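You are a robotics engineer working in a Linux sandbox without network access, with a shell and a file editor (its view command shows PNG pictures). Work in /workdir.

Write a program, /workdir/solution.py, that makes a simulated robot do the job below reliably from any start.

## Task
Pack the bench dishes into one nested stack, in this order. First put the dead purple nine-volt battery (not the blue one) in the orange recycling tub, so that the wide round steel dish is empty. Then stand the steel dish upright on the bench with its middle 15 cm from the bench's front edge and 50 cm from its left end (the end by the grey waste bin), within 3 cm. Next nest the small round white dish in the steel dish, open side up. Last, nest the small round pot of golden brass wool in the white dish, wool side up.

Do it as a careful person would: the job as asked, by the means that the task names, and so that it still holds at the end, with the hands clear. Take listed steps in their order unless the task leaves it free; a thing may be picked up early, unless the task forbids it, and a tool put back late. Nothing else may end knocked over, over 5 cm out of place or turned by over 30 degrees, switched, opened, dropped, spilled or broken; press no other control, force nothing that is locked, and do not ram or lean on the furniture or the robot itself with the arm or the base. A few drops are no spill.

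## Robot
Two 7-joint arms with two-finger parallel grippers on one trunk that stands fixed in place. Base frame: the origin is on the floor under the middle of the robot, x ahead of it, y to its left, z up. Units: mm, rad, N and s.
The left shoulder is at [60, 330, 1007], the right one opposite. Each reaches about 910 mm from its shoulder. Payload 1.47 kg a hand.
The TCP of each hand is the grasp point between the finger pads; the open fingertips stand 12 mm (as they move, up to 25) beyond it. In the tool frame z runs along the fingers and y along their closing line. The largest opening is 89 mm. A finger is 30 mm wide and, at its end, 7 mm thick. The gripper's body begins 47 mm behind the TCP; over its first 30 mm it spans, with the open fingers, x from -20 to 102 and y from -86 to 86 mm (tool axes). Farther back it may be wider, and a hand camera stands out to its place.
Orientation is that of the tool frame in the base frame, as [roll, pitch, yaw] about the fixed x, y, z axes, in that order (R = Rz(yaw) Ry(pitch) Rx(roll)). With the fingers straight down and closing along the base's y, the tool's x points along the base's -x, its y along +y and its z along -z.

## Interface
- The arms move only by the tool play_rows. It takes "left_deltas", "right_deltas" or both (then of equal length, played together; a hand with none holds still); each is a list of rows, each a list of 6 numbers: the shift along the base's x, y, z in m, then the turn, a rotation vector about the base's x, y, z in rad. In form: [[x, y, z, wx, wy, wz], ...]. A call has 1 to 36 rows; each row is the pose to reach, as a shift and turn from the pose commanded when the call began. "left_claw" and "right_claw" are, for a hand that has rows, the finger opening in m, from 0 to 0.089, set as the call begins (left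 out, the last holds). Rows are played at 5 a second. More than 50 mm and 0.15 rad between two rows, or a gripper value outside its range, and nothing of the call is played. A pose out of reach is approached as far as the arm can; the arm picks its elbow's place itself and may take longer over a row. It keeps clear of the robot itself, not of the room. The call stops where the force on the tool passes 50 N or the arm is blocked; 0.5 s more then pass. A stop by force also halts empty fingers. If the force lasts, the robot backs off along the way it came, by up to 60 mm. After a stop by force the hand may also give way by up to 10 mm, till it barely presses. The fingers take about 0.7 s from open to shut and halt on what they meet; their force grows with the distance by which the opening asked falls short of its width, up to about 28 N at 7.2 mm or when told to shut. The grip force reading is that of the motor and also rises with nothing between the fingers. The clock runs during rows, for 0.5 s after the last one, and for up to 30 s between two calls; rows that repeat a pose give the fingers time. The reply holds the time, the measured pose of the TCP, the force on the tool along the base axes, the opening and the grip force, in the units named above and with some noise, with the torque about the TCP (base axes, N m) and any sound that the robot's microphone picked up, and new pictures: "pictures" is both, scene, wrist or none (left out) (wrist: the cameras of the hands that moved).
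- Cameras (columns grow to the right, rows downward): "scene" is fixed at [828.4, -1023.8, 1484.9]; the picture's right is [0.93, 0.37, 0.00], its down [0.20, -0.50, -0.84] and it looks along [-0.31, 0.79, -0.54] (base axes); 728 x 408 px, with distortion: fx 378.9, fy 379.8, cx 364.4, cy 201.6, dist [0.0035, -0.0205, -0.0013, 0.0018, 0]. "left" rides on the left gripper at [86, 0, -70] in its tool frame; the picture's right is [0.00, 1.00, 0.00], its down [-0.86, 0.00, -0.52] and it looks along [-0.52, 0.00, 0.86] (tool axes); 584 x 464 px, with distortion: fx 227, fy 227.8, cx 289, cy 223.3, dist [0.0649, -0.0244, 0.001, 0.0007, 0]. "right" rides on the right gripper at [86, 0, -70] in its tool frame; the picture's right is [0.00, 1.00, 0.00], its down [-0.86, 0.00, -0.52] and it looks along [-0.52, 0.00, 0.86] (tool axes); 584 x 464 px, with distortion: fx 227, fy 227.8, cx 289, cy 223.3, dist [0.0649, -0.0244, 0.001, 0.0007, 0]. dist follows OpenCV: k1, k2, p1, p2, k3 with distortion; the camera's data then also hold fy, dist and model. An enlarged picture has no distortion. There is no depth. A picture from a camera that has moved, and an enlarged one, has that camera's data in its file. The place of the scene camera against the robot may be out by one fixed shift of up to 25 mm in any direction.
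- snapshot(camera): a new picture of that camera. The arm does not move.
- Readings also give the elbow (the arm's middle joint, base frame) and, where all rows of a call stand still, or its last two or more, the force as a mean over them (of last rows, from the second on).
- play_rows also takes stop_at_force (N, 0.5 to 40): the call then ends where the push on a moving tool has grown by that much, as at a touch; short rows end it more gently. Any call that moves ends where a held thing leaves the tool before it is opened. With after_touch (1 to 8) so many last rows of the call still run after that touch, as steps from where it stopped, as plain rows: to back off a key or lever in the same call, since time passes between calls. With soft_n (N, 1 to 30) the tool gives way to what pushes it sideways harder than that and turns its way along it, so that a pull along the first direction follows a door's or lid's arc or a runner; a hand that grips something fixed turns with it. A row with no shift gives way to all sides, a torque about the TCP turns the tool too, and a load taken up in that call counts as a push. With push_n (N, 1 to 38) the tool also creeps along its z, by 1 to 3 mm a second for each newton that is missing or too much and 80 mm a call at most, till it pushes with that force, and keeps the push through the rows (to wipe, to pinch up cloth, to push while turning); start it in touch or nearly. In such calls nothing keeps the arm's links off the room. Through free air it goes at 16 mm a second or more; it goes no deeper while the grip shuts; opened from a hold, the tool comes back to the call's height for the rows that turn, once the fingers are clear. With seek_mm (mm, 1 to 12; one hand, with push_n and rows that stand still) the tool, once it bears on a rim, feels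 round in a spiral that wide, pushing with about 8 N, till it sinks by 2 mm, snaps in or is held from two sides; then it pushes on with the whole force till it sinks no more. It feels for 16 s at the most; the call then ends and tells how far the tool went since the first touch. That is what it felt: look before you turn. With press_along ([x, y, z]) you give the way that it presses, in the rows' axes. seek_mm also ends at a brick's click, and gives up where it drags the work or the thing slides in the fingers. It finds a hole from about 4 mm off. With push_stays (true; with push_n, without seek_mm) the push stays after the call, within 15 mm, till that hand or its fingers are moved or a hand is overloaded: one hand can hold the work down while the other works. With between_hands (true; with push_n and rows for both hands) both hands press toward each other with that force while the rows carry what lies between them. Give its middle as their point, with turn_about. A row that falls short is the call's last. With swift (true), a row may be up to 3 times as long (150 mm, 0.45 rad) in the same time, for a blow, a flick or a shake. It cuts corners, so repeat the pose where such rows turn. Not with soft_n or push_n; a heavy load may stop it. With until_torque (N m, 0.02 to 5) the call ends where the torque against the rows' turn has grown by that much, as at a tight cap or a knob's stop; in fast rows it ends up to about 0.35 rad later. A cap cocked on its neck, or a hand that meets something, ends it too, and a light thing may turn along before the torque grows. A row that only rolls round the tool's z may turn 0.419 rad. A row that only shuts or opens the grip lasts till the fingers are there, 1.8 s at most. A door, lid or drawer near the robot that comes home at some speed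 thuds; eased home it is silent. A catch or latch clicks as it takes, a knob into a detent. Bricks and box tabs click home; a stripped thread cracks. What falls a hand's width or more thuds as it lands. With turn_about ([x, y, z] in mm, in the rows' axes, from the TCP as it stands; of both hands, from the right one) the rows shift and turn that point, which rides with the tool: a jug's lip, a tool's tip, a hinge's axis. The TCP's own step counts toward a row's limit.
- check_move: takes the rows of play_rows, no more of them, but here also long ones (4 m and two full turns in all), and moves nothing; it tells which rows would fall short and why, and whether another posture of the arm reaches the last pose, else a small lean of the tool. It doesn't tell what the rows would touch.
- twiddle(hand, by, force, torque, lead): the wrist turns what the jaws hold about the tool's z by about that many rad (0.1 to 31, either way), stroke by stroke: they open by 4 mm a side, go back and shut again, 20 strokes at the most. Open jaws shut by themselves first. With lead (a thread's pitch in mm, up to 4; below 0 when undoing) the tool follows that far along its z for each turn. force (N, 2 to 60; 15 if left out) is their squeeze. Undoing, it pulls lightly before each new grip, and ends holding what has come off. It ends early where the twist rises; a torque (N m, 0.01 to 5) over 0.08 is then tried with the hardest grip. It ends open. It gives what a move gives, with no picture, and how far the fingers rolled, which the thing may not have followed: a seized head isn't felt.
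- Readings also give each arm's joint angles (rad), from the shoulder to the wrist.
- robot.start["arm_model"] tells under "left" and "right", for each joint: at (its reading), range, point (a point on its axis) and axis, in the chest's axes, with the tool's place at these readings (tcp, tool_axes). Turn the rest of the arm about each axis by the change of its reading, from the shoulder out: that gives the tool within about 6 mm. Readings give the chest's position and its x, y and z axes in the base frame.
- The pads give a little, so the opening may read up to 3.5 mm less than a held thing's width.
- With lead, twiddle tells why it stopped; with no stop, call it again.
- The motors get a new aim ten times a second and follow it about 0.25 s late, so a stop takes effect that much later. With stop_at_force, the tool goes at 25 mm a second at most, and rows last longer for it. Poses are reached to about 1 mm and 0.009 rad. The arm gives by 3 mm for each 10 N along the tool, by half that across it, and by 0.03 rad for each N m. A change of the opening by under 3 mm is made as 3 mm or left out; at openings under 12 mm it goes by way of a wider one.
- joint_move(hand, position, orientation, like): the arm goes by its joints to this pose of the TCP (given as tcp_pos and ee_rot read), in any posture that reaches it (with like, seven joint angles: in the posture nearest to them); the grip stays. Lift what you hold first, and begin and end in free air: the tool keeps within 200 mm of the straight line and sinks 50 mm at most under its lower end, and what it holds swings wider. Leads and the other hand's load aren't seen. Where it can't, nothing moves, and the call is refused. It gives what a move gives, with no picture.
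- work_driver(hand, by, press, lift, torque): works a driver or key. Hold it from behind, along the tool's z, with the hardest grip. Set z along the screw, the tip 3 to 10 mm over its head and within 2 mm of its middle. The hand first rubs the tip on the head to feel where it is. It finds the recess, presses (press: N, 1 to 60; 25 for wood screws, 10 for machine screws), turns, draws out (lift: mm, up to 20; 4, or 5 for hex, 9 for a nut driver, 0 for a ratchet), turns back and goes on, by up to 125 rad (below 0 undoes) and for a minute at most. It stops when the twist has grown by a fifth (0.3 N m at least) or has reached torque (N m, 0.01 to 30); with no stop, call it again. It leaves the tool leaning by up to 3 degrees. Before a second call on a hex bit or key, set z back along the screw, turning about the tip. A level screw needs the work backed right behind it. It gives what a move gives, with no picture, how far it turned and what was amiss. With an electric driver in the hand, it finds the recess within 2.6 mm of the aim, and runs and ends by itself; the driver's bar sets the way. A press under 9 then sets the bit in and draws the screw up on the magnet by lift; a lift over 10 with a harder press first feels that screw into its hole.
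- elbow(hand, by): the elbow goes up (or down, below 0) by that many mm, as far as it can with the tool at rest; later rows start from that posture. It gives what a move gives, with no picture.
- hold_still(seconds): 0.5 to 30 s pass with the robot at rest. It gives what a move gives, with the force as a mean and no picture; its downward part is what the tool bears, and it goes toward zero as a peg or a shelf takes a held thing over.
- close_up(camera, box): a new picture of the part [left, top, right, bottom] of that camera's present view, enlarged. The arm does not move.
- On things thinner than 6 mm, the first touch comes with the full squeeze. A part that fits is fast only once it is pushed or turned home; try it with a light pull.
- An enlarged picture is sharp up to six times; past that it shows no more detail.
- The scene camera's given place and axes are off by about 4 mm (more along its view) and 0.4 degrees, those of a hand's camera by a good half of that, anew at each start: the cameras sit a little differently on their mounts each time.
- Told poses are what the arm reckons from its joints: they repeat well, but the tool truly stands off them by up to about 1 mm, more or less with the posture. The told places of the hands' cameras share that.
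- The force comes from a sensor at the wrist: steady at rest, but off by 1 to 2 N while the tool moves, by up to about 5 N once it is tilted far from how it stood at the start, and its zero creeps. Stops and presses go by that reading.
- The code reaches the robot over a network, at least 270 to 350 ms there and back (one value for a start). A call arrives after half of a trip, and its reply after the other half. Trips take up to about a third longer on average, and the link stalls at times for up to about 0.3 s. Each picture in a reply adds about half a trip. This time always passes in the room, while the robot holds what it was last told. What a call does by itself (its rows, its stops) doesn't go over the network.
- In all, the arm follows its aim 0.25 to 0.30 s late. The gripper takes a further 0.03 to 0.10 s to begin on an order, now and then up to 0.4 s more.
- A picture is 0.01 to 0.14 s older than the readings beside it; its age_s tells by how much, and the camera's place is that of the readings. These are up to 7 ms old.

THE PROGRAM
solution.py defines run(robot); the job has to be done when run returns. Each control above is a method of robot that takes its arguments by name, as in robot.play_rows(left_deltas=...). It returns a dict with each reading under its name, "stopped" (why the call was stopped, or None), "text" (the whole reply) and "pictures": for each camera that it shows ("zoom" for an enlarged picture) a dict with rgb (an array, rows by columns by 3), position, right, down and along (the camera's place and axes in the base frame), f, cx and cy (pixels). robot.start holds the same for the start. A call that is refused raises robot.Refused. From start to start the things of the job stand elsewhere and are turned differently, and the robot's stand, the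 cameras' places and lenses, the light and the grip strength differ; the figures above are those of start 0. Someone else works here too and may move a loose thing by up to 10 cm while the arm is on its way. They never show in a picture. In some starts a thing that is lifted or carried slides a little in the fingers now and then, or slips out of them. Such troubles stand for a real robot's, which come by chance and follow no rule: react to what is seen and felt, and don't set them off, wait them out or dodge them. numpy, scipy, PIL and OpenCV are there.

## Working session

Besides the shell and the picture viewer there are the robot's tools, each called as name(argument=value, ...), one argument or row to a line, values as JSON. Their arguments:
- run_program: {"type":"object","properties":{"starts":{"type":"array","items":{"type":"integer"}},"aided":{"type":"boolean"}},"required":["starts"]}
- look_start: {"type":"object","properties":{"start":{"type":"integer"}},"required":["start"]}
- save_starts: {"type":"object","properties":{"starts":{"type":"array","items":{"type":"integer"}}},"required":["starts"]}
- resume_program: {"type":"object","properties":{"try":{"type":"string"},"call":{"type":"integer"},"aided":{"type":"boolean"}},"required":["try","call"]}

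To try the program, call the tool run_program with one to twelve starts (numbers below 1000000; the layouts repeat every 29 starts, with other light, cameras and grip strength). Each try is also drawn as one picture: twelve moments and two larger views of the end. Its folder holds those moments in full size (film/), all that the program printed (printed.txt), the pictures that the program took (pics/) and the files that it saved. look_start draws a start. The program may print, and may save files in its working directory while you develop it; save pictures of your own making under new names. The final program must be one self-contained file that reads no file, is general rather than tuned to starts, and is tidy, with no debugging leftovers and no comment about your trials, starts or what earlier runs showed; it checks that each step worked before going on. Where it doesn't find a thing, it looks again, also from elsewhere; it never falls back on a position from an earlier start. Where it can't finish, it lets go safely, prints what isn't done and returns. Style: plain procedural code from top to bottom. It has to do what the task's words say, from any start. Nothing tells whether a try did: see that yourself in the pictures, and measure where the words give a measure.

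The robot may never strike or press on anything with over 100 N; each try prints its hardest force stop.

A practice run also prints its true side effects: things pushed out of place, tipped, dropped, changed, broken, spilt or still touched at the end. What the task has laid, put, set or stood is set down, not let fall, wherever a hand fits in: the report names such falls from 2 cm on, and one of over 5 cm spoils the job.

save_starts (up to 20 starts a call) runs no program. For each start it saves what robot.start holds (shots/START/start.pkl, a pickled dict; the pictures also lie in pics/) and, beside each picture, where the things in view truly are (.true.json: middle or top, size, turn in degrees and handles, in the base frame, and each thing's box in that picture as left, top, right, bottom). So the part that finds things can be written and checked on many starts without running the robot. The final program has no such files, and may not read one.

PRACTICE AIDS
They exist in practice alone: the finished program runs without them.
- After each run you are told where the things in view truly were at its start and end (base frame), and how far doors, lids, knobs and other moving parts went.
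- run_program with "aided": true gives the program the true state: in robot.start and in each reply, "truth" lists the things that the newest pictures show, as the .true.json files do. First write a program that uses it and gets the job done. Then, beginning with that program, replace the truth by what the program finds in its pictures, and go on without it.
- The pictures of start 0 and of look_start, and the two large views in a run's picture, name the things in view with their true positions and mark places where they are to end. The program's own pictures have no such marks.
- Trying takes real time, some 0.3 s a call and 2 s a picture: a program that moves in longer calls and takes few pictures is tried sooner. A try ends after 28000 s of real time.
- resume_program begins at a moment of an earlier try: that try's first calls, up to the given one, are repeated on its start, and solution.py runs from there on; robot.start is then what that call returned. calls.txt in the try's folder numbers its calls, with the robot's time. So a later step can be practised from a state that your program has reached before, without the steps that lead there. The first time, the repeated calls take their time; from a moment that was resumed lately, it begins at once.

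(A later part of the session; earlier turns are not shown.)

View /tmp/a.png

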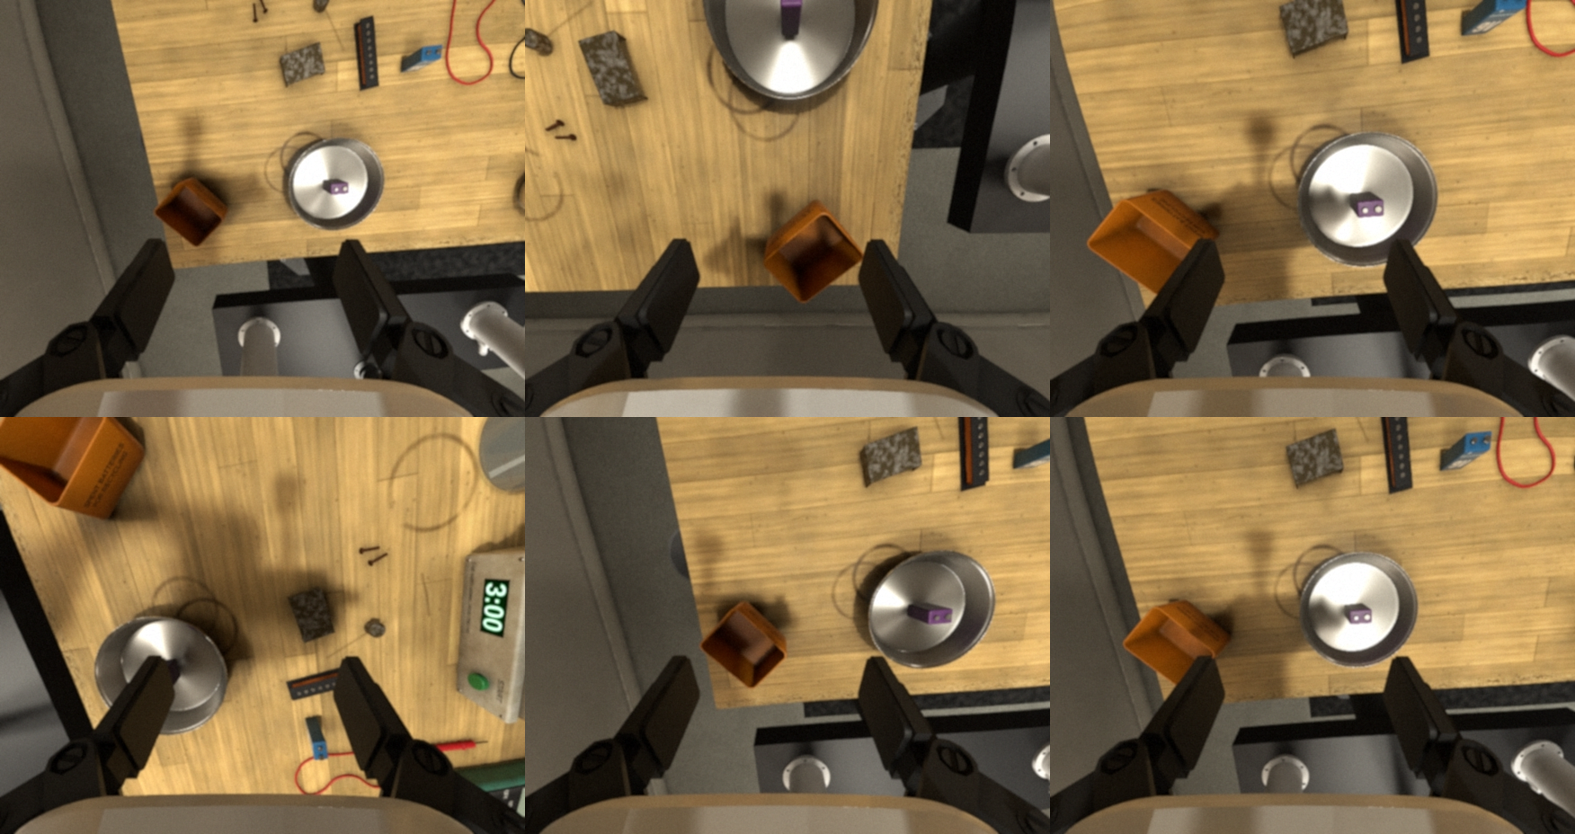

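```bash
cd /workdir; ls dev runs | head -120; cat dev/build.sh; cat dev/data.py; ls runs/019_start1001 runs/019_start1001/pics; cat runs/019_start1001/printed.txt
```

```text
dev:
bak
bak2
base.py
build.sh
col.py
collect.py
data.py
dbg.py
feat.py
fix007.pkl
fix008.pkl
mont.py
motion0.py
p0_head.py
p1_vision.py
p2_things.py
p3_motion.py
p4_job.py
prof.py
spy_tail.py
stage1.py
stage2.py
t_cal.py
t_chk.py
t_draw.py
t_fallen.py
t_find.py
t_fp.py
t_pairs.py
t_size.py
vis.py

runs:
003_start1
004_start0
005_start0
005_start2
005_start4
005_start5
005_start7
005_start8
006_start1
006_start10
006_start11
006_start12
006_start13
006_start14
006_start15
006_start16
006_start17
006_start3
006_start6
006_start9
007_start1
007_start14
007_start16
007_start20
007_start24
007_start4
007_start7
007_start9
008_start0
008_start1
008_start16
009_start1
009_start14
009_start16
009_start20
009_start24
009_start7
010_start16
010_start20
010_start7
011_start31
011_start32
011_start33
011_start34
011_start35
011_start37
011_start38
011_start39
011_start40
011_start41
011_start42
011_start44
012_start46
012_start47
012_start48
012_start49
012_start50
012_start51
012_start52
012_start54
012_start55
012_start56
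012_start57
012_start58
013_start46
013_start47
013_start48
013_start50
013_start52
013_start55
014_start47
014_start50
014_start55
015_start59
015_start60
015_start61
015_start62
015_start63
015_start64
015_start65
015_start66
016_start59
016_start62
016_start63
016_start64
016_start67
cd /workdir/dev
cat p0_head.py p1_vision.py p2_things.py p3_motion.py p4_job.py > vis.py
if [ "$1" = final ]; then cp vis.py ../solution.py; else cat vis.py dbg.py spy_tail.py $1 > ../solution.py; fi
python3 -c "import ast;ast.parse(open('/workdir/solution.py').read())"
import pickle,glob,json,numpy as np,cv2,sys
sys.path.insert(0,'/workdir/dev')
from mont import mont
NAMES={'parts dish':'steel','oil dish':'white','brass wool pot':'pot','battery recycling tub':'tub'}
def truth(ts,blue=None):
    T={}
    for t in ts:
        if t['name'] in NAMES: T[NAMES[t['name']]]=t
        elif t['name']=='bare bench front': T['front']=t
    for t in ts:
        if t['name']=='nine volt battery':
            c=t['centre']
            if c[2]==924 and c[0] in (710,760,810) and c[1] in (-15,35,85): T['blue']=t
            else: T['battery']=t
    return T
def recs(pat):
    for f in sorted(glob.glob(pat)):
        r=pickle.load(open(f,'rb')); r['T']=truth(r.get('truth') or []); r['file']=f
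        for p in r['pictures'].values():
            if p['rgb'].ndim<3: p['rgb']=cv2.imdecode(p['rgb'],cv2.IMREAD_COLOR)
        yield r
def starts(ids):
    for i in ids:
        r=pickle.load(open(f'/workdir/shots/{i}/start.pkl','rb')); ts=[]
        for c in ('scene','left','right'): ts+=json.load(open(f'/workdir/shots/{i}/pics/000_{c}.true.json'))['things']
        r['T']=truth(ts); r['file']=f'start{i}'; yield r
def proj(c,P):
    q=(np.asarray(P,float)-c['position'])@np.array([c['right'],c['down'],c['along']]).T
    x,y=q[...,0]/q[...,2],q[...,1]/q[...,2]; k=c.get('dist',np.zeros(5)); r=x*x+y*y; g=1+k[0]*r+k[1]*r*r
    return np.stack([(x*g+2*k[2]*x*y+k[3]*(r+2*x*x))*c['f']+c['cx'],(y*g+k[2]*(r+2*y*y)+2*k[3]*x*y)*c.get('fy',c['f'])+c['cy']],-1)
runs/019_start1001:
calls.txt
film
film.png
pics
printed.txt
solution.py

runs/019_start1001/pics:
000_left.json
000_left.png
000_right.json
000_right.png
000_scene.json
000_scene.png
003_left.json
003_left.png
005_left.json
005_left.png
006_left.json
006_left.png
008_left.json
008_left.png
011_right.json
011_right.png
012_right.json
012_right.png
014_right.json
014_right.png
015_right.json
015_right.png
019_left.json
019_left.png
020_left.json
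020_left.png
021_left.json
021_left.png
023_left.json
023_left.png
024_left.json
024_left.png
026_left.json
026_left.png
027_left.json
027_left.png
029_left.json
029_left.png
030_left.json
030_left.png
032_left.json
032_left.png
033_left.json
033_left.png
035_left.json
035_left.png
Stopped because the orange tub wasn't found. Not done:
- the purple battery in the orange tub
- the steel dish on its spot
- the white dish in the steel dish
- the brass wool pot in the white dish
```

```bash
cd /workdir; cat dev/p0_head.py dev/p1_vision.py
```

```text
"""Pack the bench dishes into one nested stack.

The left hand puts the purple battery in the orange tub and stands the steel dish on its
measured spot; the right hand nests the white dish in it and the brass-wool pot in that.
Everything is found with the hand cameras. Lengths are in mm and angles in rad, in the base frame.
"""
from itertools import combinations, product

import cv2
import numpy as np
from scipy.optimize import least_squares
from scipy.spatial.transform import Rotation

UP = np.array([0.0, 0.0, 1.0])
BENCH_Z = 900.0
FROM_FRONT, FROM_LEFT = 150.0, 500.0
# The least and greatest x, then y, of the area in which things are looked for.
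WORK_AREA = (330.0, 900.0, -800.0, 620.0)

BATTERY, TUB, STEEL, WHITE, POT = "purple battery", "orange tub", "steel dish", "white dish", "brass wool pot"
UPTURNED = "upturned pot"
# For each thing: its size in each way that it can lie (length, width and corner radius of its top
# outline, and its height), the heights over the bench at which it can stand, and the mix of
# (brightness, red, blue) that falls off outward at that outline.
SIZES = {BATTERY: [(26.0, 17.0, 2.0, 44.0), (44.0, 26.0, 2.0, 17.0), (44.0, 17.0, 2.0, 26.0)],
         TUB: [(87.0, 67.0, 7.0, 60.0)], STEEL: [(149.0, 149.0, 74.5, 41.0)],
         WHITE: [(99.0, 99.0, 49.5, 30.0)], POT: [(59.0, 59.0, 29.5, 26.0)], UPTURNED: [(62.0, 62.0, 31.0, 26.0)]}
STANDS = {BATTERY: (2.0, 14.0, 60.0), TUB: (0.0,), STEEL: (0.0,),
          WHITE: (0.0, 14.0), POT: (0.0, 14.0, 21.0), UPTURNED: (0.0,)}
EDGE = {BATTERY: (0.0, 0.7, 1.0), TUB: (0.0, 1.0, -0.5), STEEL: (0.0, 0.0, 1.0),
        WHITE: (0.3, 0.0, 1.0), POT: (-0.4, 0.0, 0.0), UPTURNED: (0.0, 0.0, 1.0)}
# How much of its outline has to lie on edges for a thing to count as found.
LEAST_SCORE = {BATTERY: 0.52, TUB: 0.55, STEEL: 0.5, WHITE: 0.68, POT: 0.62, UPTURNED: 0.8}
# For the open things: the height of the floor inside, how far the wall narrows toward the foot, and the rim's width.
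FLOOR = {TUB: 4.0, STEEL: 14.0, WHITE: 7.0}
TAPER = {TUB: 3.0, STEEL: 12.0, WHITE: 14.0}
RIM_WIDTH = 4.0
# The battery's whole length, with its terminals.
BATTERY_LENGTH = 48.5
# The pot is held across its width; to be stood up, it is swung till the fingers lean by this much.
POT_WIDTH, MOST_LEAN = 64.0, 1.13
# A dish is held by its wall: how far inside the rim, how deep, how far the fingers lean in, how far
# the dish sags once it hangs, the wall's thickness and the opening that lets it go.
WALL_GRIP = {STEEL: (3.0, 20.0, 0.3, 0.08, 5.0, 24.0), WHITE: (1.8, 14.0, 0.4, 0.0, 7.0, 15.0)}

# The steps in their order: what is moved, what it goes into, and by which hand.
STEPS = [(BATTERY, TUB, "left"), (STEEL, None, "left"), (WHITE, STEEL, "right"), (POT, WHITE, "right")]
MOST_TRIES = 12
# How far a level dish may stand from its goal: the steel one from its spot, the others from their holder's middle.
LEEWAY = {STEEL: 15.0, WHITE: 26.0, POT: 12.0}

# The arms: their shoulders, the places on the bench that they wait over, and their joint angles there.
SHOULDER = {"left": np.array([60.0, 330.0, 1007.0]), "right": np.array([60.0, -330.0, 1007.0])}
HOME = {"left": np.array([610.0, 280.0]), "right": np.array([610.0, -330.0])}
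USUAL_POSTURE = [0.0, -0.2, 0.0, 1.7, 0.0, 1.3, 0.0]

# The robot's newest readings, the correction of each hand camera's mount, and each thing as it was last seen.
readings = {}
camera_fix = {"left": np.zeros(6), "right": np.zeros(6)}
seen = {}


def unit(angle):
    return np.array([np.cos(angle), np.sin(angle)])


def wrap(angle):
    return (angle + np.pi) % (2 * np.pi) - np.pi


def apart(a, b):
    """Distance between two points as seen from above."""
    return float(np.hypot(a[0] - b[0], a[1] - b[1]))


def finger_profile(opening):
    """Places along the tool's z, from the gripper's body to the fingertip, and a finger's outer side at each."""
    half = opening / 2
    tip = 55.0 * np.sqrt(1 - ((half - 9.0) / 55.0) ** 2) - 30.0
    return np.array([-52.0, tip - 45, tip - 30, tip]), np.array([60 + 0.6 * half, half + 20, half + 12, half + 7])


def tip_length(opening):
    return finger_profile(opening)[0][-1]


# ---------------------------------------------------------------- pictures

def make_view(reply, hand):
    """A hand camera's picture as (brightness, red, blue) against the bench's wood, with the hand masked."""
    picture = reply["pictures"][hand]
    rgb = cv2.GaussianBlur(np.asarray(picture["rgb"], np.float32), (0, 0), 0.8)
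    log = np.log(rgb + 10)
    colour = np.dstack([log.mean(axis=2), log[..., 0] - log[..., 1], log[..., 2] - log[..., 1]])
    view = dict(hand=hand, position=np.array(picture["position"], float),
                axes=np.array([picture["right"], picture["down"], picture["along"]], float),
                matrix=np.array([[picture["f"], 0, picture["cx"]], [0, picture.get("fy", picture["f"]), picture["cy"]],
                                 [0, 0, 1.0]]),
                dist=np.array(picture.get("dist", np.zeros(5)), float))
    tcp, turn = np.array(reply[hand + "_tcp_pos"]), Rotation.from_euler("xyz", reply[hand + "_ee_rot"])
    free = np.ones(rgb.shape[:2], np.uint8)
    opening = reply[hand + "_width"]
    along, outer = finger_profile(opening)
    for side, part in product((-1, 1), range(3)):
        block = [(x, side * y, along[i]) for i in (part, part + 1) for y in (opening / 2, outer[i]) for x in (-15, 15)]
        cv2.fillConvexPoly(free, cv2.convexHull(project(view, tcp + turn.apply(block))[0].astype(np.int32)), 0)
    free[int(picture["cy"] + 0.68 * picture["f"]):] = 0
    view["free"] = cv2.erode(free, np.ones((11, 11), np.uint8), borderValue=0).astype(np.float32)
    wood = ((view["free"] > 0) & (np.abs(colour[..., 1] - 0.19) < 0.22) & (np.abs(colour[..., 2] + 0.48) < 0.22)
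            & (rgb.max(axis=2) < 250) & (rgb[..., 1] > 70))
    view["colour"] = colour - (np.median(colour[wood], axis=0) if wood.sum() > 500 else np.float32([5.2, 0.21, -0.46]))
    return view


def camera_pose(view, fix=None):
    fix = camera_fix[view["hand"]] if fix is None else fix
    return view["position"] + fix[:3] @ view["axes"], Rotation.from_rotvec(fix[3:]).as_matrix() @ view["axes"]


def project(view, points):
    """Pixels of points, and whether they lie within the lens's field."""
    position, axes = camera_pose(view)
    local = (points - position) @ axes.T
    depth = np.maximum(local[..., 2], 1e-3)
    x, y = local[..., 0] / depth, local[..., 1] / depth
    r2 = x * x + y * y
    in_field, r2 = r2 < 2.8, np.minimum(r2, 2.8)
    x, y = np.clip(x, -3, 3), np.clip(y, -3, 3)
    k1, k2, p1, p2, k3 = view["dist"]
    gain = 1 + r2 * (k1 + r2 * (k2 + r2 * k3))
    u = x * gain + 2 * p1 * x * y + p2 * (r2 + 2 * x * x)
    v = y * gain + 2 * p2 * x * y + p1 * (r2 + 2 * y * y)
    matrix = view["matrix"]
    return np.stack([u * matrix[0, 0] + matrix[0, 2], v * matrix[1, 1] + matrix[1, 2]], axis=-1), in_field


def on_plane(view, pixels, origin, normal=UP, fix=None):
    """Where the pixels' rays meet a plane."""
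    position, axes = camera_pose(view, fix)
    flat = cv2.undistortPoints(np.asarray(pixels, float).reshape(-1, 1, 2), view["matrix"], view["dist"])[:, 0]
    rays = np.c_[flat, np.ones(len(flat))] @ axes
    return position + rays * (((origin - position) @ normal) / (rays @ normal))[:, None]


def sample(view, points):
    """Colours at a 2-D array of points, and which of them the picture shows."""
    pixels, in_field = project(view, points)
    pixels = pixels.astype(np.float32)
    colour = cv2.remap(view["colour"], pixels, None, cv2.INTER_LINEAR, borderMode=cv2.BORDER_REPLICATE)
    return colour, in_field & (cv2.remap(view["free"], pixels, None, cv2.INTER_LINEAR) > 0.99)


def grid(area, z, step):
    """A level grid of points; x grows with the row and y with the column."""
    x, y = np.meshgrid(np.arange(area[0], area[1], step), np.arange(area[2], area[3], step), indexing="ij")
    return np.dstack([x, y, np.full(x.shape, z)])


def around(point, reach):
    return (point[0] - reach, point[0] + reach, point[1] - reach, point[1] + reach)


def is_wood(colour):
    return (colour[..., 0] > -0.9) & (colour[..., 1] < 0.15) & (np.abs(colour[..., 2]) < 0.17)


def shrink(mask, size):
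    return cv2.erode(mask.astype(np.uint8), np.ones((size, size), np.uint8), borderValue=0) > 0


# ---------------------------------------------------------------- the camera's mount and the bench

def match_grain(first, second):
    """Pixels of the same marks on the bench's wood in two views."""
    points = grid(around(first["position"], 260), BENCH_Z, 1.0)
    grain, usable = [], []
    for view in (first, second):
        colour, shown = sample(view, points)
        grain.append(cv2.GaussianBlur(colour[..., 0], (0, 0), 1.0) - cv2.GaussianBlur(colour[..., 0], (0, 0), 4.0))
        usable.append(shrink(shown, 45) & shrink(is_wood(cv2.blur(colour, (3, 3))), 25))
    in_both = (usable[0] & usable[1]).astype(np.uint8)
    marks = cv2.goodFeaturesToTrack(grain[0], 250, 0.002, 10, mask=in_both, blockSize=9)
    pairs = []
    for col, row in (np.zeros((0, 2), int) if marks is None else marks[:, 0].astype(int)):
        if min(row, col) < 30 or max(row, col) > len(points) - 31:
            continue
        score = cv2.matchTemplate(grain[1][row - 28:row + 29, col - 28:col + 29],
                                  grain[0][row - 12:row + 13, col - 12:col + 13], cv2.TM_CCOEFF_NORMED)
        i, j = np.unravel_index(score.argmax(), score.shape)
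        if score[i, j] > 0.6 and 0 < min(i, j) and max(i, j) < 32:
            a, b = score[i - 1:i + 2, j], score[i, j - 1:j + 2]
            shift = [i - 16 + (a[0] - a[2]) / (2 * (a[0] - 2 * a[1] + a[2]) - 1e-9),
                     j - 16 + (b[0] - b[2]) / (2 * (b[0] - 2 * b[1] + b[2]) - 1e-9), 0]
            pairs.append((points[row, col], points[row, col] + shift))
    pairs = np.array(pairs).reshape(-1, 2, 3)
    return project(first, pairs[:, 0])[0], project(second, pairs[:, 1])[0]


def calibrate(views):
    """Correct the camera's place on its hand so that the bench's grain agrees between the views."""
    matches = [(a, b, *match_grain(a, b)) for i, a in enumerate(views) for b in views[i + 1:]]
    matches = [match for match in matches if len(match[2]) >= 5]
    if len(matches) < 2:
        return False
    scale = np.array([2.5, 2.5, 2.5, 0.004, 0.004, 0.004])

    def gaps(guess):
        return np.concatenate([(on_plane(a, pa, BENCH_Z * UP, fix=guess * scale)
                                - on_plane(b, pb, BENCH_Z * UP, fix=guess * scale))[:, :2] for a, b, pa, pb in matches])

    def residuals(guess, width):
        gap = gaps(guess).ravel()
        return np.r_[gap / np.sqrt(1 + (gap / width) ** 2), 0.8 * guess]

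    guess = np.zeros(6)
    for width in (6.0, 2.5, 1.0):
        guess = least_squares(residuals, guess, args=(width,)).x
    agree = np.linalg.norm(gaps(guess), axis=1) < 1.5
    if agree.sum() < 20 or agree.mean() < 0.4:
        return False
    camera_fix[views[0]["hand"]] = guess * scale
    return True


def find_stack_spot(views):
    """The steel dish's spot, measured from the bench's front edge and left end, or None."""
    points = grid((250.0, 850.0, -300.0, 750.0), BENCH_Z, 1.5)
    front, end = [], []
    for view in views:
        colour, shown = sample(view, points)
        wood = (shown & is_wood(colour)).astype(np.uint8)
        _, labels, stats, _ = cv2.connectedComponentsWithStats(cv2.morphologyEx(wood, cv2.MORPH_OPEN, np.ones((3, 3))))
        if len(stats) < 2:
            continue
        top = labels == 1 + stats[1:, cv2.CC_STAT_AREA].argmax()
        beyond = shown & ~top & (colour[..., 1] < 0.15)
        for col in np.flatnonzero(top.any(axis=0)):
            row = top[:, col].argmax()
            if row >= 8 and beyond[row - 8:row, col].all():
                front.append(points[row, col, :2])
        for row in np.flatnonzero(top.any(axis=1)):
            col = top.shape[1] - 1 - top[row, ::-1].argmax()
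            if col + 9 <= top.shape[1] and beyond[row, col + 1:col + 9].all():
                end.append(points[row, col, :2])
    if len(front) < 60 or len(end) < 40:
        return None

    def best_line(edge, normal):
        """The offset along the normal at which most edge points line up, and how many do."""
        offsets = np.sort(np.array(edge) @ normal)
        counts = np.searchsorted(offsets, offsets + 4.0) - np.arange(len(offsets))
        first = counts.argmax()
        return offsets[first:first + counts[first]].mean(), counts[first]

    turns = np.radians(np.arange(-15, 15.01, 0.1))
    support = [best_line(front, unit(t))[1] + best_line(end, unit(t + np.pi / 2))[1] for t in turns]
    turn = turns[np.array(support) >= 0.98 * max(support)].mean()
    inward, leftward = unit(turn), unit(turn + np.pi / 2)
    (front_at, front_count), (end_at, end_count) = best_line(front, inward), best_line(end, leftward)
    if front_count < max(60, 0.4 * len(front)) or end_count < max(40, 0.4 * len(end)):
        return None
    return (front_at + FROM_FRONT) * inward + (end_at - FROM_LEFT) * leftward
```

```bash
cd /workdir; cat dev/p2_things.py
```

```text
# ---------------------------------------------------------------- finding the things
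# A thing is a dict: name, size, top (the middle of its top outline), yaw and tilt. A fit adds support (how many
# points of the outline lie on edges), score (their share) and sure (whether they suffice to act on).

def tilted(tilt):
    """The turn that tips the vertical by this level vector (direction times angle)."""
    return Rotation.from_rotvec([-tilt[1], tilt[0], 0.0])


def attitude(thing):
    return tilted(thing["tilt"]) * Rotation.from_euler("z", thing["yaw"])


def outline(size, count=72):
    """Points round a circle or a rectangle with round corners, and the outward directions there."""
    half, corner = np.array(size[:2]) / 2, size[2]
    points = unit(np.arange(count) * 2 * np.pi / count).T
    points = points * half / np.abs(points).max(axis=1, keepdims=True)
    inner = np.clip(points, corner - half, half - corner)
    outward = (points - inner) / np.linalg.norm(points - inner, axis=1, keepdims=True)
    return np.c_[inner + corner * outward, np.zeros(count)], np.c_[outward, np.zeros(count)]


def faces(thing, view):
    """Whether the thing's top is turned toward the camera."""
    sight = view["position"] - thing["top"]
    return sight @ attitude(thing).apply(UP) > 0.2 * np.linalg.norm(sight)


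def fit_outline(views, guess, free=False):
    """Fit a thing's outline to the edges near a guess; if free, its height and a round thing's tilt may change too."""
    views = [view for view in views if faces(guess, view)]
    ring, outward = outline(guess["size"])
    start = np.r_[guess["top"], guess["yaw"], guess["tilt"]]
    stiffness = 3.0 if free and guess["name"] in (WHITE, POT) else 300.0
    pose, weight = start, np.array([0.02, 0.02, 0.1 if free else 3.0, 0.5, stiffness, stiffness])

    def posed(p):
        return dict(guess, top=p[:3], yaw=p[3], tilt=p[4:])

    def misses(p):
        turn = attitude(posed(p)).as_matrix()
        return np.concatenate([(((on_plane(view, pixels, p[:3], turn[:, 2]) - p[:3]) @ turn - ring[spokes])
                                * outward[spokes]).sum(axis=1) for view, spokes, pixels in edges])

    def residuals(p):
        miss = misses(p)
        return np.r_[miss / (1 + (miss / (0.3 * window)) ** 2) ** 0.35, (p - start) * weight]

    for window in (12.0, 8.0, 5.0, 3.5, 2.5) if free else (6.0, 4.0, 2.5):
        offsets = np.arange(-window - 1.5, window + 1.6, 0.5)
        points = pose[:3] + (ring[:, None] + outward[:, None] * offsets[:, None]) @ attitude(posed(pose)).as_matrix().T
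        edges, shown_count = [], 0
        for view in views:
            colour, shown = sample(view, points)
            level = colour @ np.float32(EDGE[guess["name"]])
            fall = level[:, :-6] - level[:, 6:]
            best = (fall * (1 - 0.3 * (offsets[3:-3] / window) ** 2)).argmax(axis=1)
            spokes = np.flatnonzero(shown.all(axis=1))
            shown_count += len(spokes)
            spokes = spokes[fall[spokes, best[spokes]] > 0.06]
            if len(spokes):
                edges.append((view, spokes, project(view, points[spokes, best[spokes] + 3])[0]))
        if sum(len(spokes) for _, spokes, _ in edges) < 15:
            return dict(guess, score=0.0)
        pose = least_squares(residuals, pose, x_scale=[1, 1, 1, 0.02, 0.02, 0.02], max_nfev=12).x
    support = np.sum(np.abs(misses(pose)) < 1.2)
    return dict(posed(pose), support=support, score=support / max(shown_count, 30 * len(views)),
                sure=support > len(ring) or not free)


def has_right_colour(view, thing):
    """Whether what lies just inside the outline looks like the thing."""
    shares = np.linspace(*((0.15, 0.75) if thing["name"] == POT else (0.7, 0.92)), 10)
    ring = attitude(thing).apply(outline(thing["size"])[0])
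    colour, shown = sample(view, thing["top"] + ring[:, None] * shares[:, None])
    steps = np.abs(np.diff(colour[..., 0], axis=0))[shown[1:] & shown[:-1]]
    if len(steps) < 150 or not faces(thing, view):
        return False
    (bright, red, blue), rough = np.median(colour[shown], axis=0), steps.mean()
    return {BATTERY: -0.15 < red < 0.5 and blue > 0.45 and red + blue > 0.52,
            TUB: red > 0.2 and blue < 0.0,
            STEEL: -0.35 < red < 0.05 and 0.12 < blue < 0.6 and bright < 0.0,
            WHITE: -0.35 < red < 0.05 and 0.12 < blue < 0.6 and bright > -0.7,
            POT: abs(red) < 0.2 and blue < -0.12 and bright < -0.1 and rough > 0.045,
            UPTURNED: -0.35 < red < 0.05 and 0.12 < blue < 0.6 and bright < 0.1 and rough < 0.02}[thing["name"]]


def guesses(views, name, size, z, area):
    """The two places at this height where edges best follow the thing's outline."""
    step = 2.0
    points = grid(area, z, step)
    along_x, along_y, cover = np.zeros((3,) + points.shape[:2], np.float32)
    for view in views:
        colour, shown = sample(view, points)
        slope_x, slope_y = np.gradient(cv2.GaussianBlur(colour @ np.float32(EDGE[name]), (0, 0), 1.0))
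        shown = shrink(shown, 5)
        along_x += shown * slope_x / np.maximum(np.hypot(slope_x, slope_y), 0.04)
        along_y += shown * slope_y / np.maximum(np.hypot(slope_x, slope_y), 0.04)
        cover += shown
    yaws = np.arange(0, np.pi, 8.0 / size[0]) if size[0] > size[1] else [0.0]
    half, scores = int(np.hypot(size[0], size[1]) / 2 / step) + 1, []
    for yaw in yaws:
        ring, outward = (Rotation.from_euler("z", yaw).apply(part) for part in outline(size, 200))
        kernels = np.zeros((2 * half + 1, 2 * half + 1, 3), np.float32)
        np.add.at(kernels, tuple(np.round(ring[:, :2] / step + half).astype(int).T), (UP - outward) / 200)
        sums = [cv2.filter2D(image, -1, kernels[..., i], borderType=cv2.BORDER_CONSTANT)
                for i, image in enumerate((along_x, along_y, cover))]
        scores.append((sums[0] + sums[1]) / np.maximum(sums[2], 0.6 * min(len(views), 2)))
    score, best_yaw, found = np.max(scores, axis=0), np.argmax(scores, axis=0), []
    while len(found) < 2 and score.max() > 0.25:
        row, col = np.unravel_index(score.argmax(), score.shape)
        found.append(dict(name=name, size=size, top=points[row, col], yaw=yaws[best_yaw[row, col]], tilt=np.zeros(2),
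                          score=score[row, col]))
        cv2.circle(score, (int(col), int(row)), int(0.25 * size[0] / step) + 2, 0, -1)
    return found


def wool_guesses(views):
    """Ways in which the pot may lie where the views show their largest patch that looks like brass wool."""
    rays = []
    for view in views:
        bright, blue = view["colour"][..., 0], view["colour"][..., 2]
        rough = cv2.blur(np.abs(bright - cv2.blur(bright, (5, 5))), (9, 9))
        golden = (cv2.blur(blue, (9, 9)) < -0.12) & (cv2.blur(bright, (9, 9)) < -0.1)
        wool = (view["free"] > 0) & (rough > 0.025) & golden
        count, _, stats, middles = cv2.connectedComponentsWithStats(shrink(wool, 5).astype(np.uint8))
        if count > 1:
            middle = middles[1 + stats[1:, cv2.CC_STAT_AREA].argmax()]
            low, high = (on_plane(view, middle, (BENCH_Z + z) * UP)[0] for z in (POT_WIDTH / 2, 90.0))
            rays.append(np.linspace(low, high, 30))
    gaps = [(np.linalg.norm(a - b, axis=1), (a + b) / 2) for a, b in combinations(rays, 2)]
    tops = [between[gap.argmin()] for gap, between in gaps if gap.min() < 10.0][-1:] or [ray[0] for ray in rays]
    tilts = [np.zeros(2)] + [tilt * unit(i * np.pi / 6) for tilt, i in product((0.5, 1.0, np.pi / 2), range(12))]
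    return [dict(name=POT, size=SIZES[POT][0], top=top, yaw=0.0, tilt=tilt) for top, tilt in product(tops, tilts)]


def find(views, name, area):
    """The thing as the views show it within the area, or None. Standing level is tried before leaning or fallen."""
    def likely(things):
        things = [thing for thing in things if thing["score"] > 0.25 and thing["top"][2] > BENCH_Z + 10.0]
        return sorted((thing for thing in things if any(has_right_colour(view, thing) for view in views)),
                      key=lambda thing: -thing["score"])

    def places_at(stands):
        return likely(guess for size, stand in product(SIZES[name], stands)
                      for guess in guesses(views, name, size, BENCH_Z + stand + size[3], area))[:5]

    places = places_at(STANDS[name])
    found = likely(fit_outline(views, guess) for guess in places)[:1]
    if len(views) > 1 and not (found and found[0]["score"] > 0.8):
        tilts = [np.zeros(2)] + ([0.45 * unit(i * np.pi / 3) for i in range(6)] if name in (WHITE, POT) else [])
        starts = [dict(guess, tilt=tilt) for guess, tilt in product(places + places_at([32.0]), tilts)]
        if name == POT:
            starts += wool_guesses(views)
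        leaning = likely(fit_outline(views, guess, free=True) for guess in starts)
        leaning = [thing for thing in leaning if thing["score"] > max(0.75, found[0]["score"] + 0.12 if found else 0.0)]
        found = sorted(leaning, key=lambda thing: -thing["support"]) or found
    if found and found[0]["score"] > LEAST_SCORE[name]:
        return found[0]
    return find(views, UPTURNED, area) if name == POT else None


def has_fallen(thing):
    return thing["name"] == UPTURNED or (thing["name"] == POT and np.hypot(*thing["tilt"]) > 0.8)


def stands_there(view, thing, slack):
    """Whether the view shows the thing within the slack of where it was seen."""
    now = fit_outline([view], thing)
    return now["score"] > (0.28 if thing["name"] == BATTERY else 0.4) and apart(now["top"], thing["top"]) < slack


def has_moved(view, thing):
    """Whether the view shows the thing at another place than where it was seen."""
    if stands_there(view, thing, 14.0):
        return False
    now = find([view], thing["name"], around(thing["top"], 160.0))
    return now is not None and apart(now["top"], thing["top"]) > 14.0
```

```bash
cd /workdir; cat dev/p3_motion.py
```

```text
# ---------------------------------------------------------------- moving

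def orient(heading, lean=(0.0, 0.0)):
    """Fingers down, the camera's side toward the heading, the fingers pointing out by the lean vector."""
    return tilted(-np.asarray(lean)) * Rotation.from_euler("xz", [np.pi, heading])


def heading_and_lean(turn):
    fingers = turn.apply(UP)
    level = np.hypot(fingers[0], fingers[1])
    lean = fingers[:2] / max(level, 1e-9) * np.arctan2(level, -fingers[2])
    camera_side = (tilted(lean) * turn).apply([1.0, 0.0, 0.0])
    return np.arctan2(camera_side[1], camera_side[0]), lean


def bearing(hand, point):
    return np.arctan2(point[1] - SHOULDER[hand][1], point[0] - SHOULDER[hand][0])


def in_reach(hand, tcp, turn, spare=10.0):
    """Whether the wrist stays within the arm's length and the last joint within its range."""
    fingers = turn.apply(UP)
    wrist = tcp - 247.0 * fingers - SHOULDER[hand]
    along = wrist @ fingers
    stretch = np.hypot(along, np.linalg.norm(wrist - along * fingers) - 76.0)
    return 230.0 < stretch < 648.0 - spare and abs(wrap(heading_and_lean(turn)[0] - bearing(hand, tcp))) < 2.4


def hand_pose(hand):
    return np.array(readings[hand + "_tcp_pos"], float), Rotation.from_euler("xyz", readings[hand + "_ee_rot"])


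def play(robot, hand, rows, opening=None, look=False, **options):
    if opening is not None:
        options[hand + "_claw"] = float(opening) / 1000
    if look:
        options["pictures"] = "wrist"
    reply = robot.play_rows(**{hand + "_deltas": [[float(v) for v in row] for row in rows]}, **options)
    readings.update(reply, pictures=reply.get("pictures") or {})


def move(robot, hand, tcp, turn=None, speed=160.0, opening=None, look=False, touch=None):
    """Move in a straight line; with touch (N) stop at a contact. Tells whether the hand arrived."""
    turn = hand_pose(hand)[1] if turn is None else turn
    while True:
        start, start_turn = hand_pose(hand)
        (heading, lean), (end_heading, end_lean) = heading_and_lean(start_turn), heading_and_lean(turn)
        # The heading goes the way round that keeps the last joint off its limits.
        wound = bearing(hand, start) + readings[hand + "_joint angles"][6] * (1 if hand == "left" else -1)
        heading = wound + wrap(heading - wound)
        end_heading = bearing(hand, tcp) + wrap(end_heading - bearing(hand, tcp))
        swing = abs(end_heading - heading) + np.linalg.norm(end_lean - lean)
        count = max(1, int(np.ceil(max(5 * np.linalg.norm(tcp - start) / speed, swing / 0.135))))
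        steps = np.ones(count) if touch else np.r_[0.5, np.ones(count - 1), 0.5]
        shares = (np.cumsum(steps) / steps.sum())[:34]
        last = len(steps) <= 34
        rows = [np.r_[(tcp - start) * share / 1000,
                      (orient(heading + (end_heading - heading) * share, lean + (end_lean - lean) * share)
                       * start_turn.inv()).as_rotvec()] for share in shares]
        play(robot, hand, rows + rows[-1:], opening, look and last, **({"stop_at_force": touch} if touch else {}))
        now, now_turn = hand_pose(hand)
        if readings["stopped"] or np.linalg.norm(now - start - 1000 * rows[-1][:3]) > 8:
            return False
        if last:
            return (now_turn * turn.inv()).magnitude() < 0.08


def set_grip(robot, hand, opening, look=False):
    play(robot, hand, [np.zeros(6)] * 4, opening, look)


def view_now(robot, hand):
    """The picture that came with the last move, or else a new one."""
    if hand not in readings["pictures"]:
        readings.update(robot.snapshot(camera=hand))
    return make_view(readings, hand)


def viewpoint(hand, target, height, side=0.0, swing=0.0):
    """A reachable pose with the camera over the target or beside it, or else nearer and looking out at it."""
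    outward = bearing(hand, target)
    for back in np.arange(0.0, 400.0, 10.0):
        turn = orient(outward + swing, 0.3 * unit(outward + swing) + np.arctan2(back, height) * unit(outward))
        camera = np.r_[target[:2] - back * unit(outward) + side * unit(outward + swing + np.pi / 2), BENCH_Z + height]
        tcp = camera - turn.apply([86.0, 0.0, -70.0])
        if in_reach(hand, tcp, turn, spare=25.0):
            break
    return tcp, turn
```

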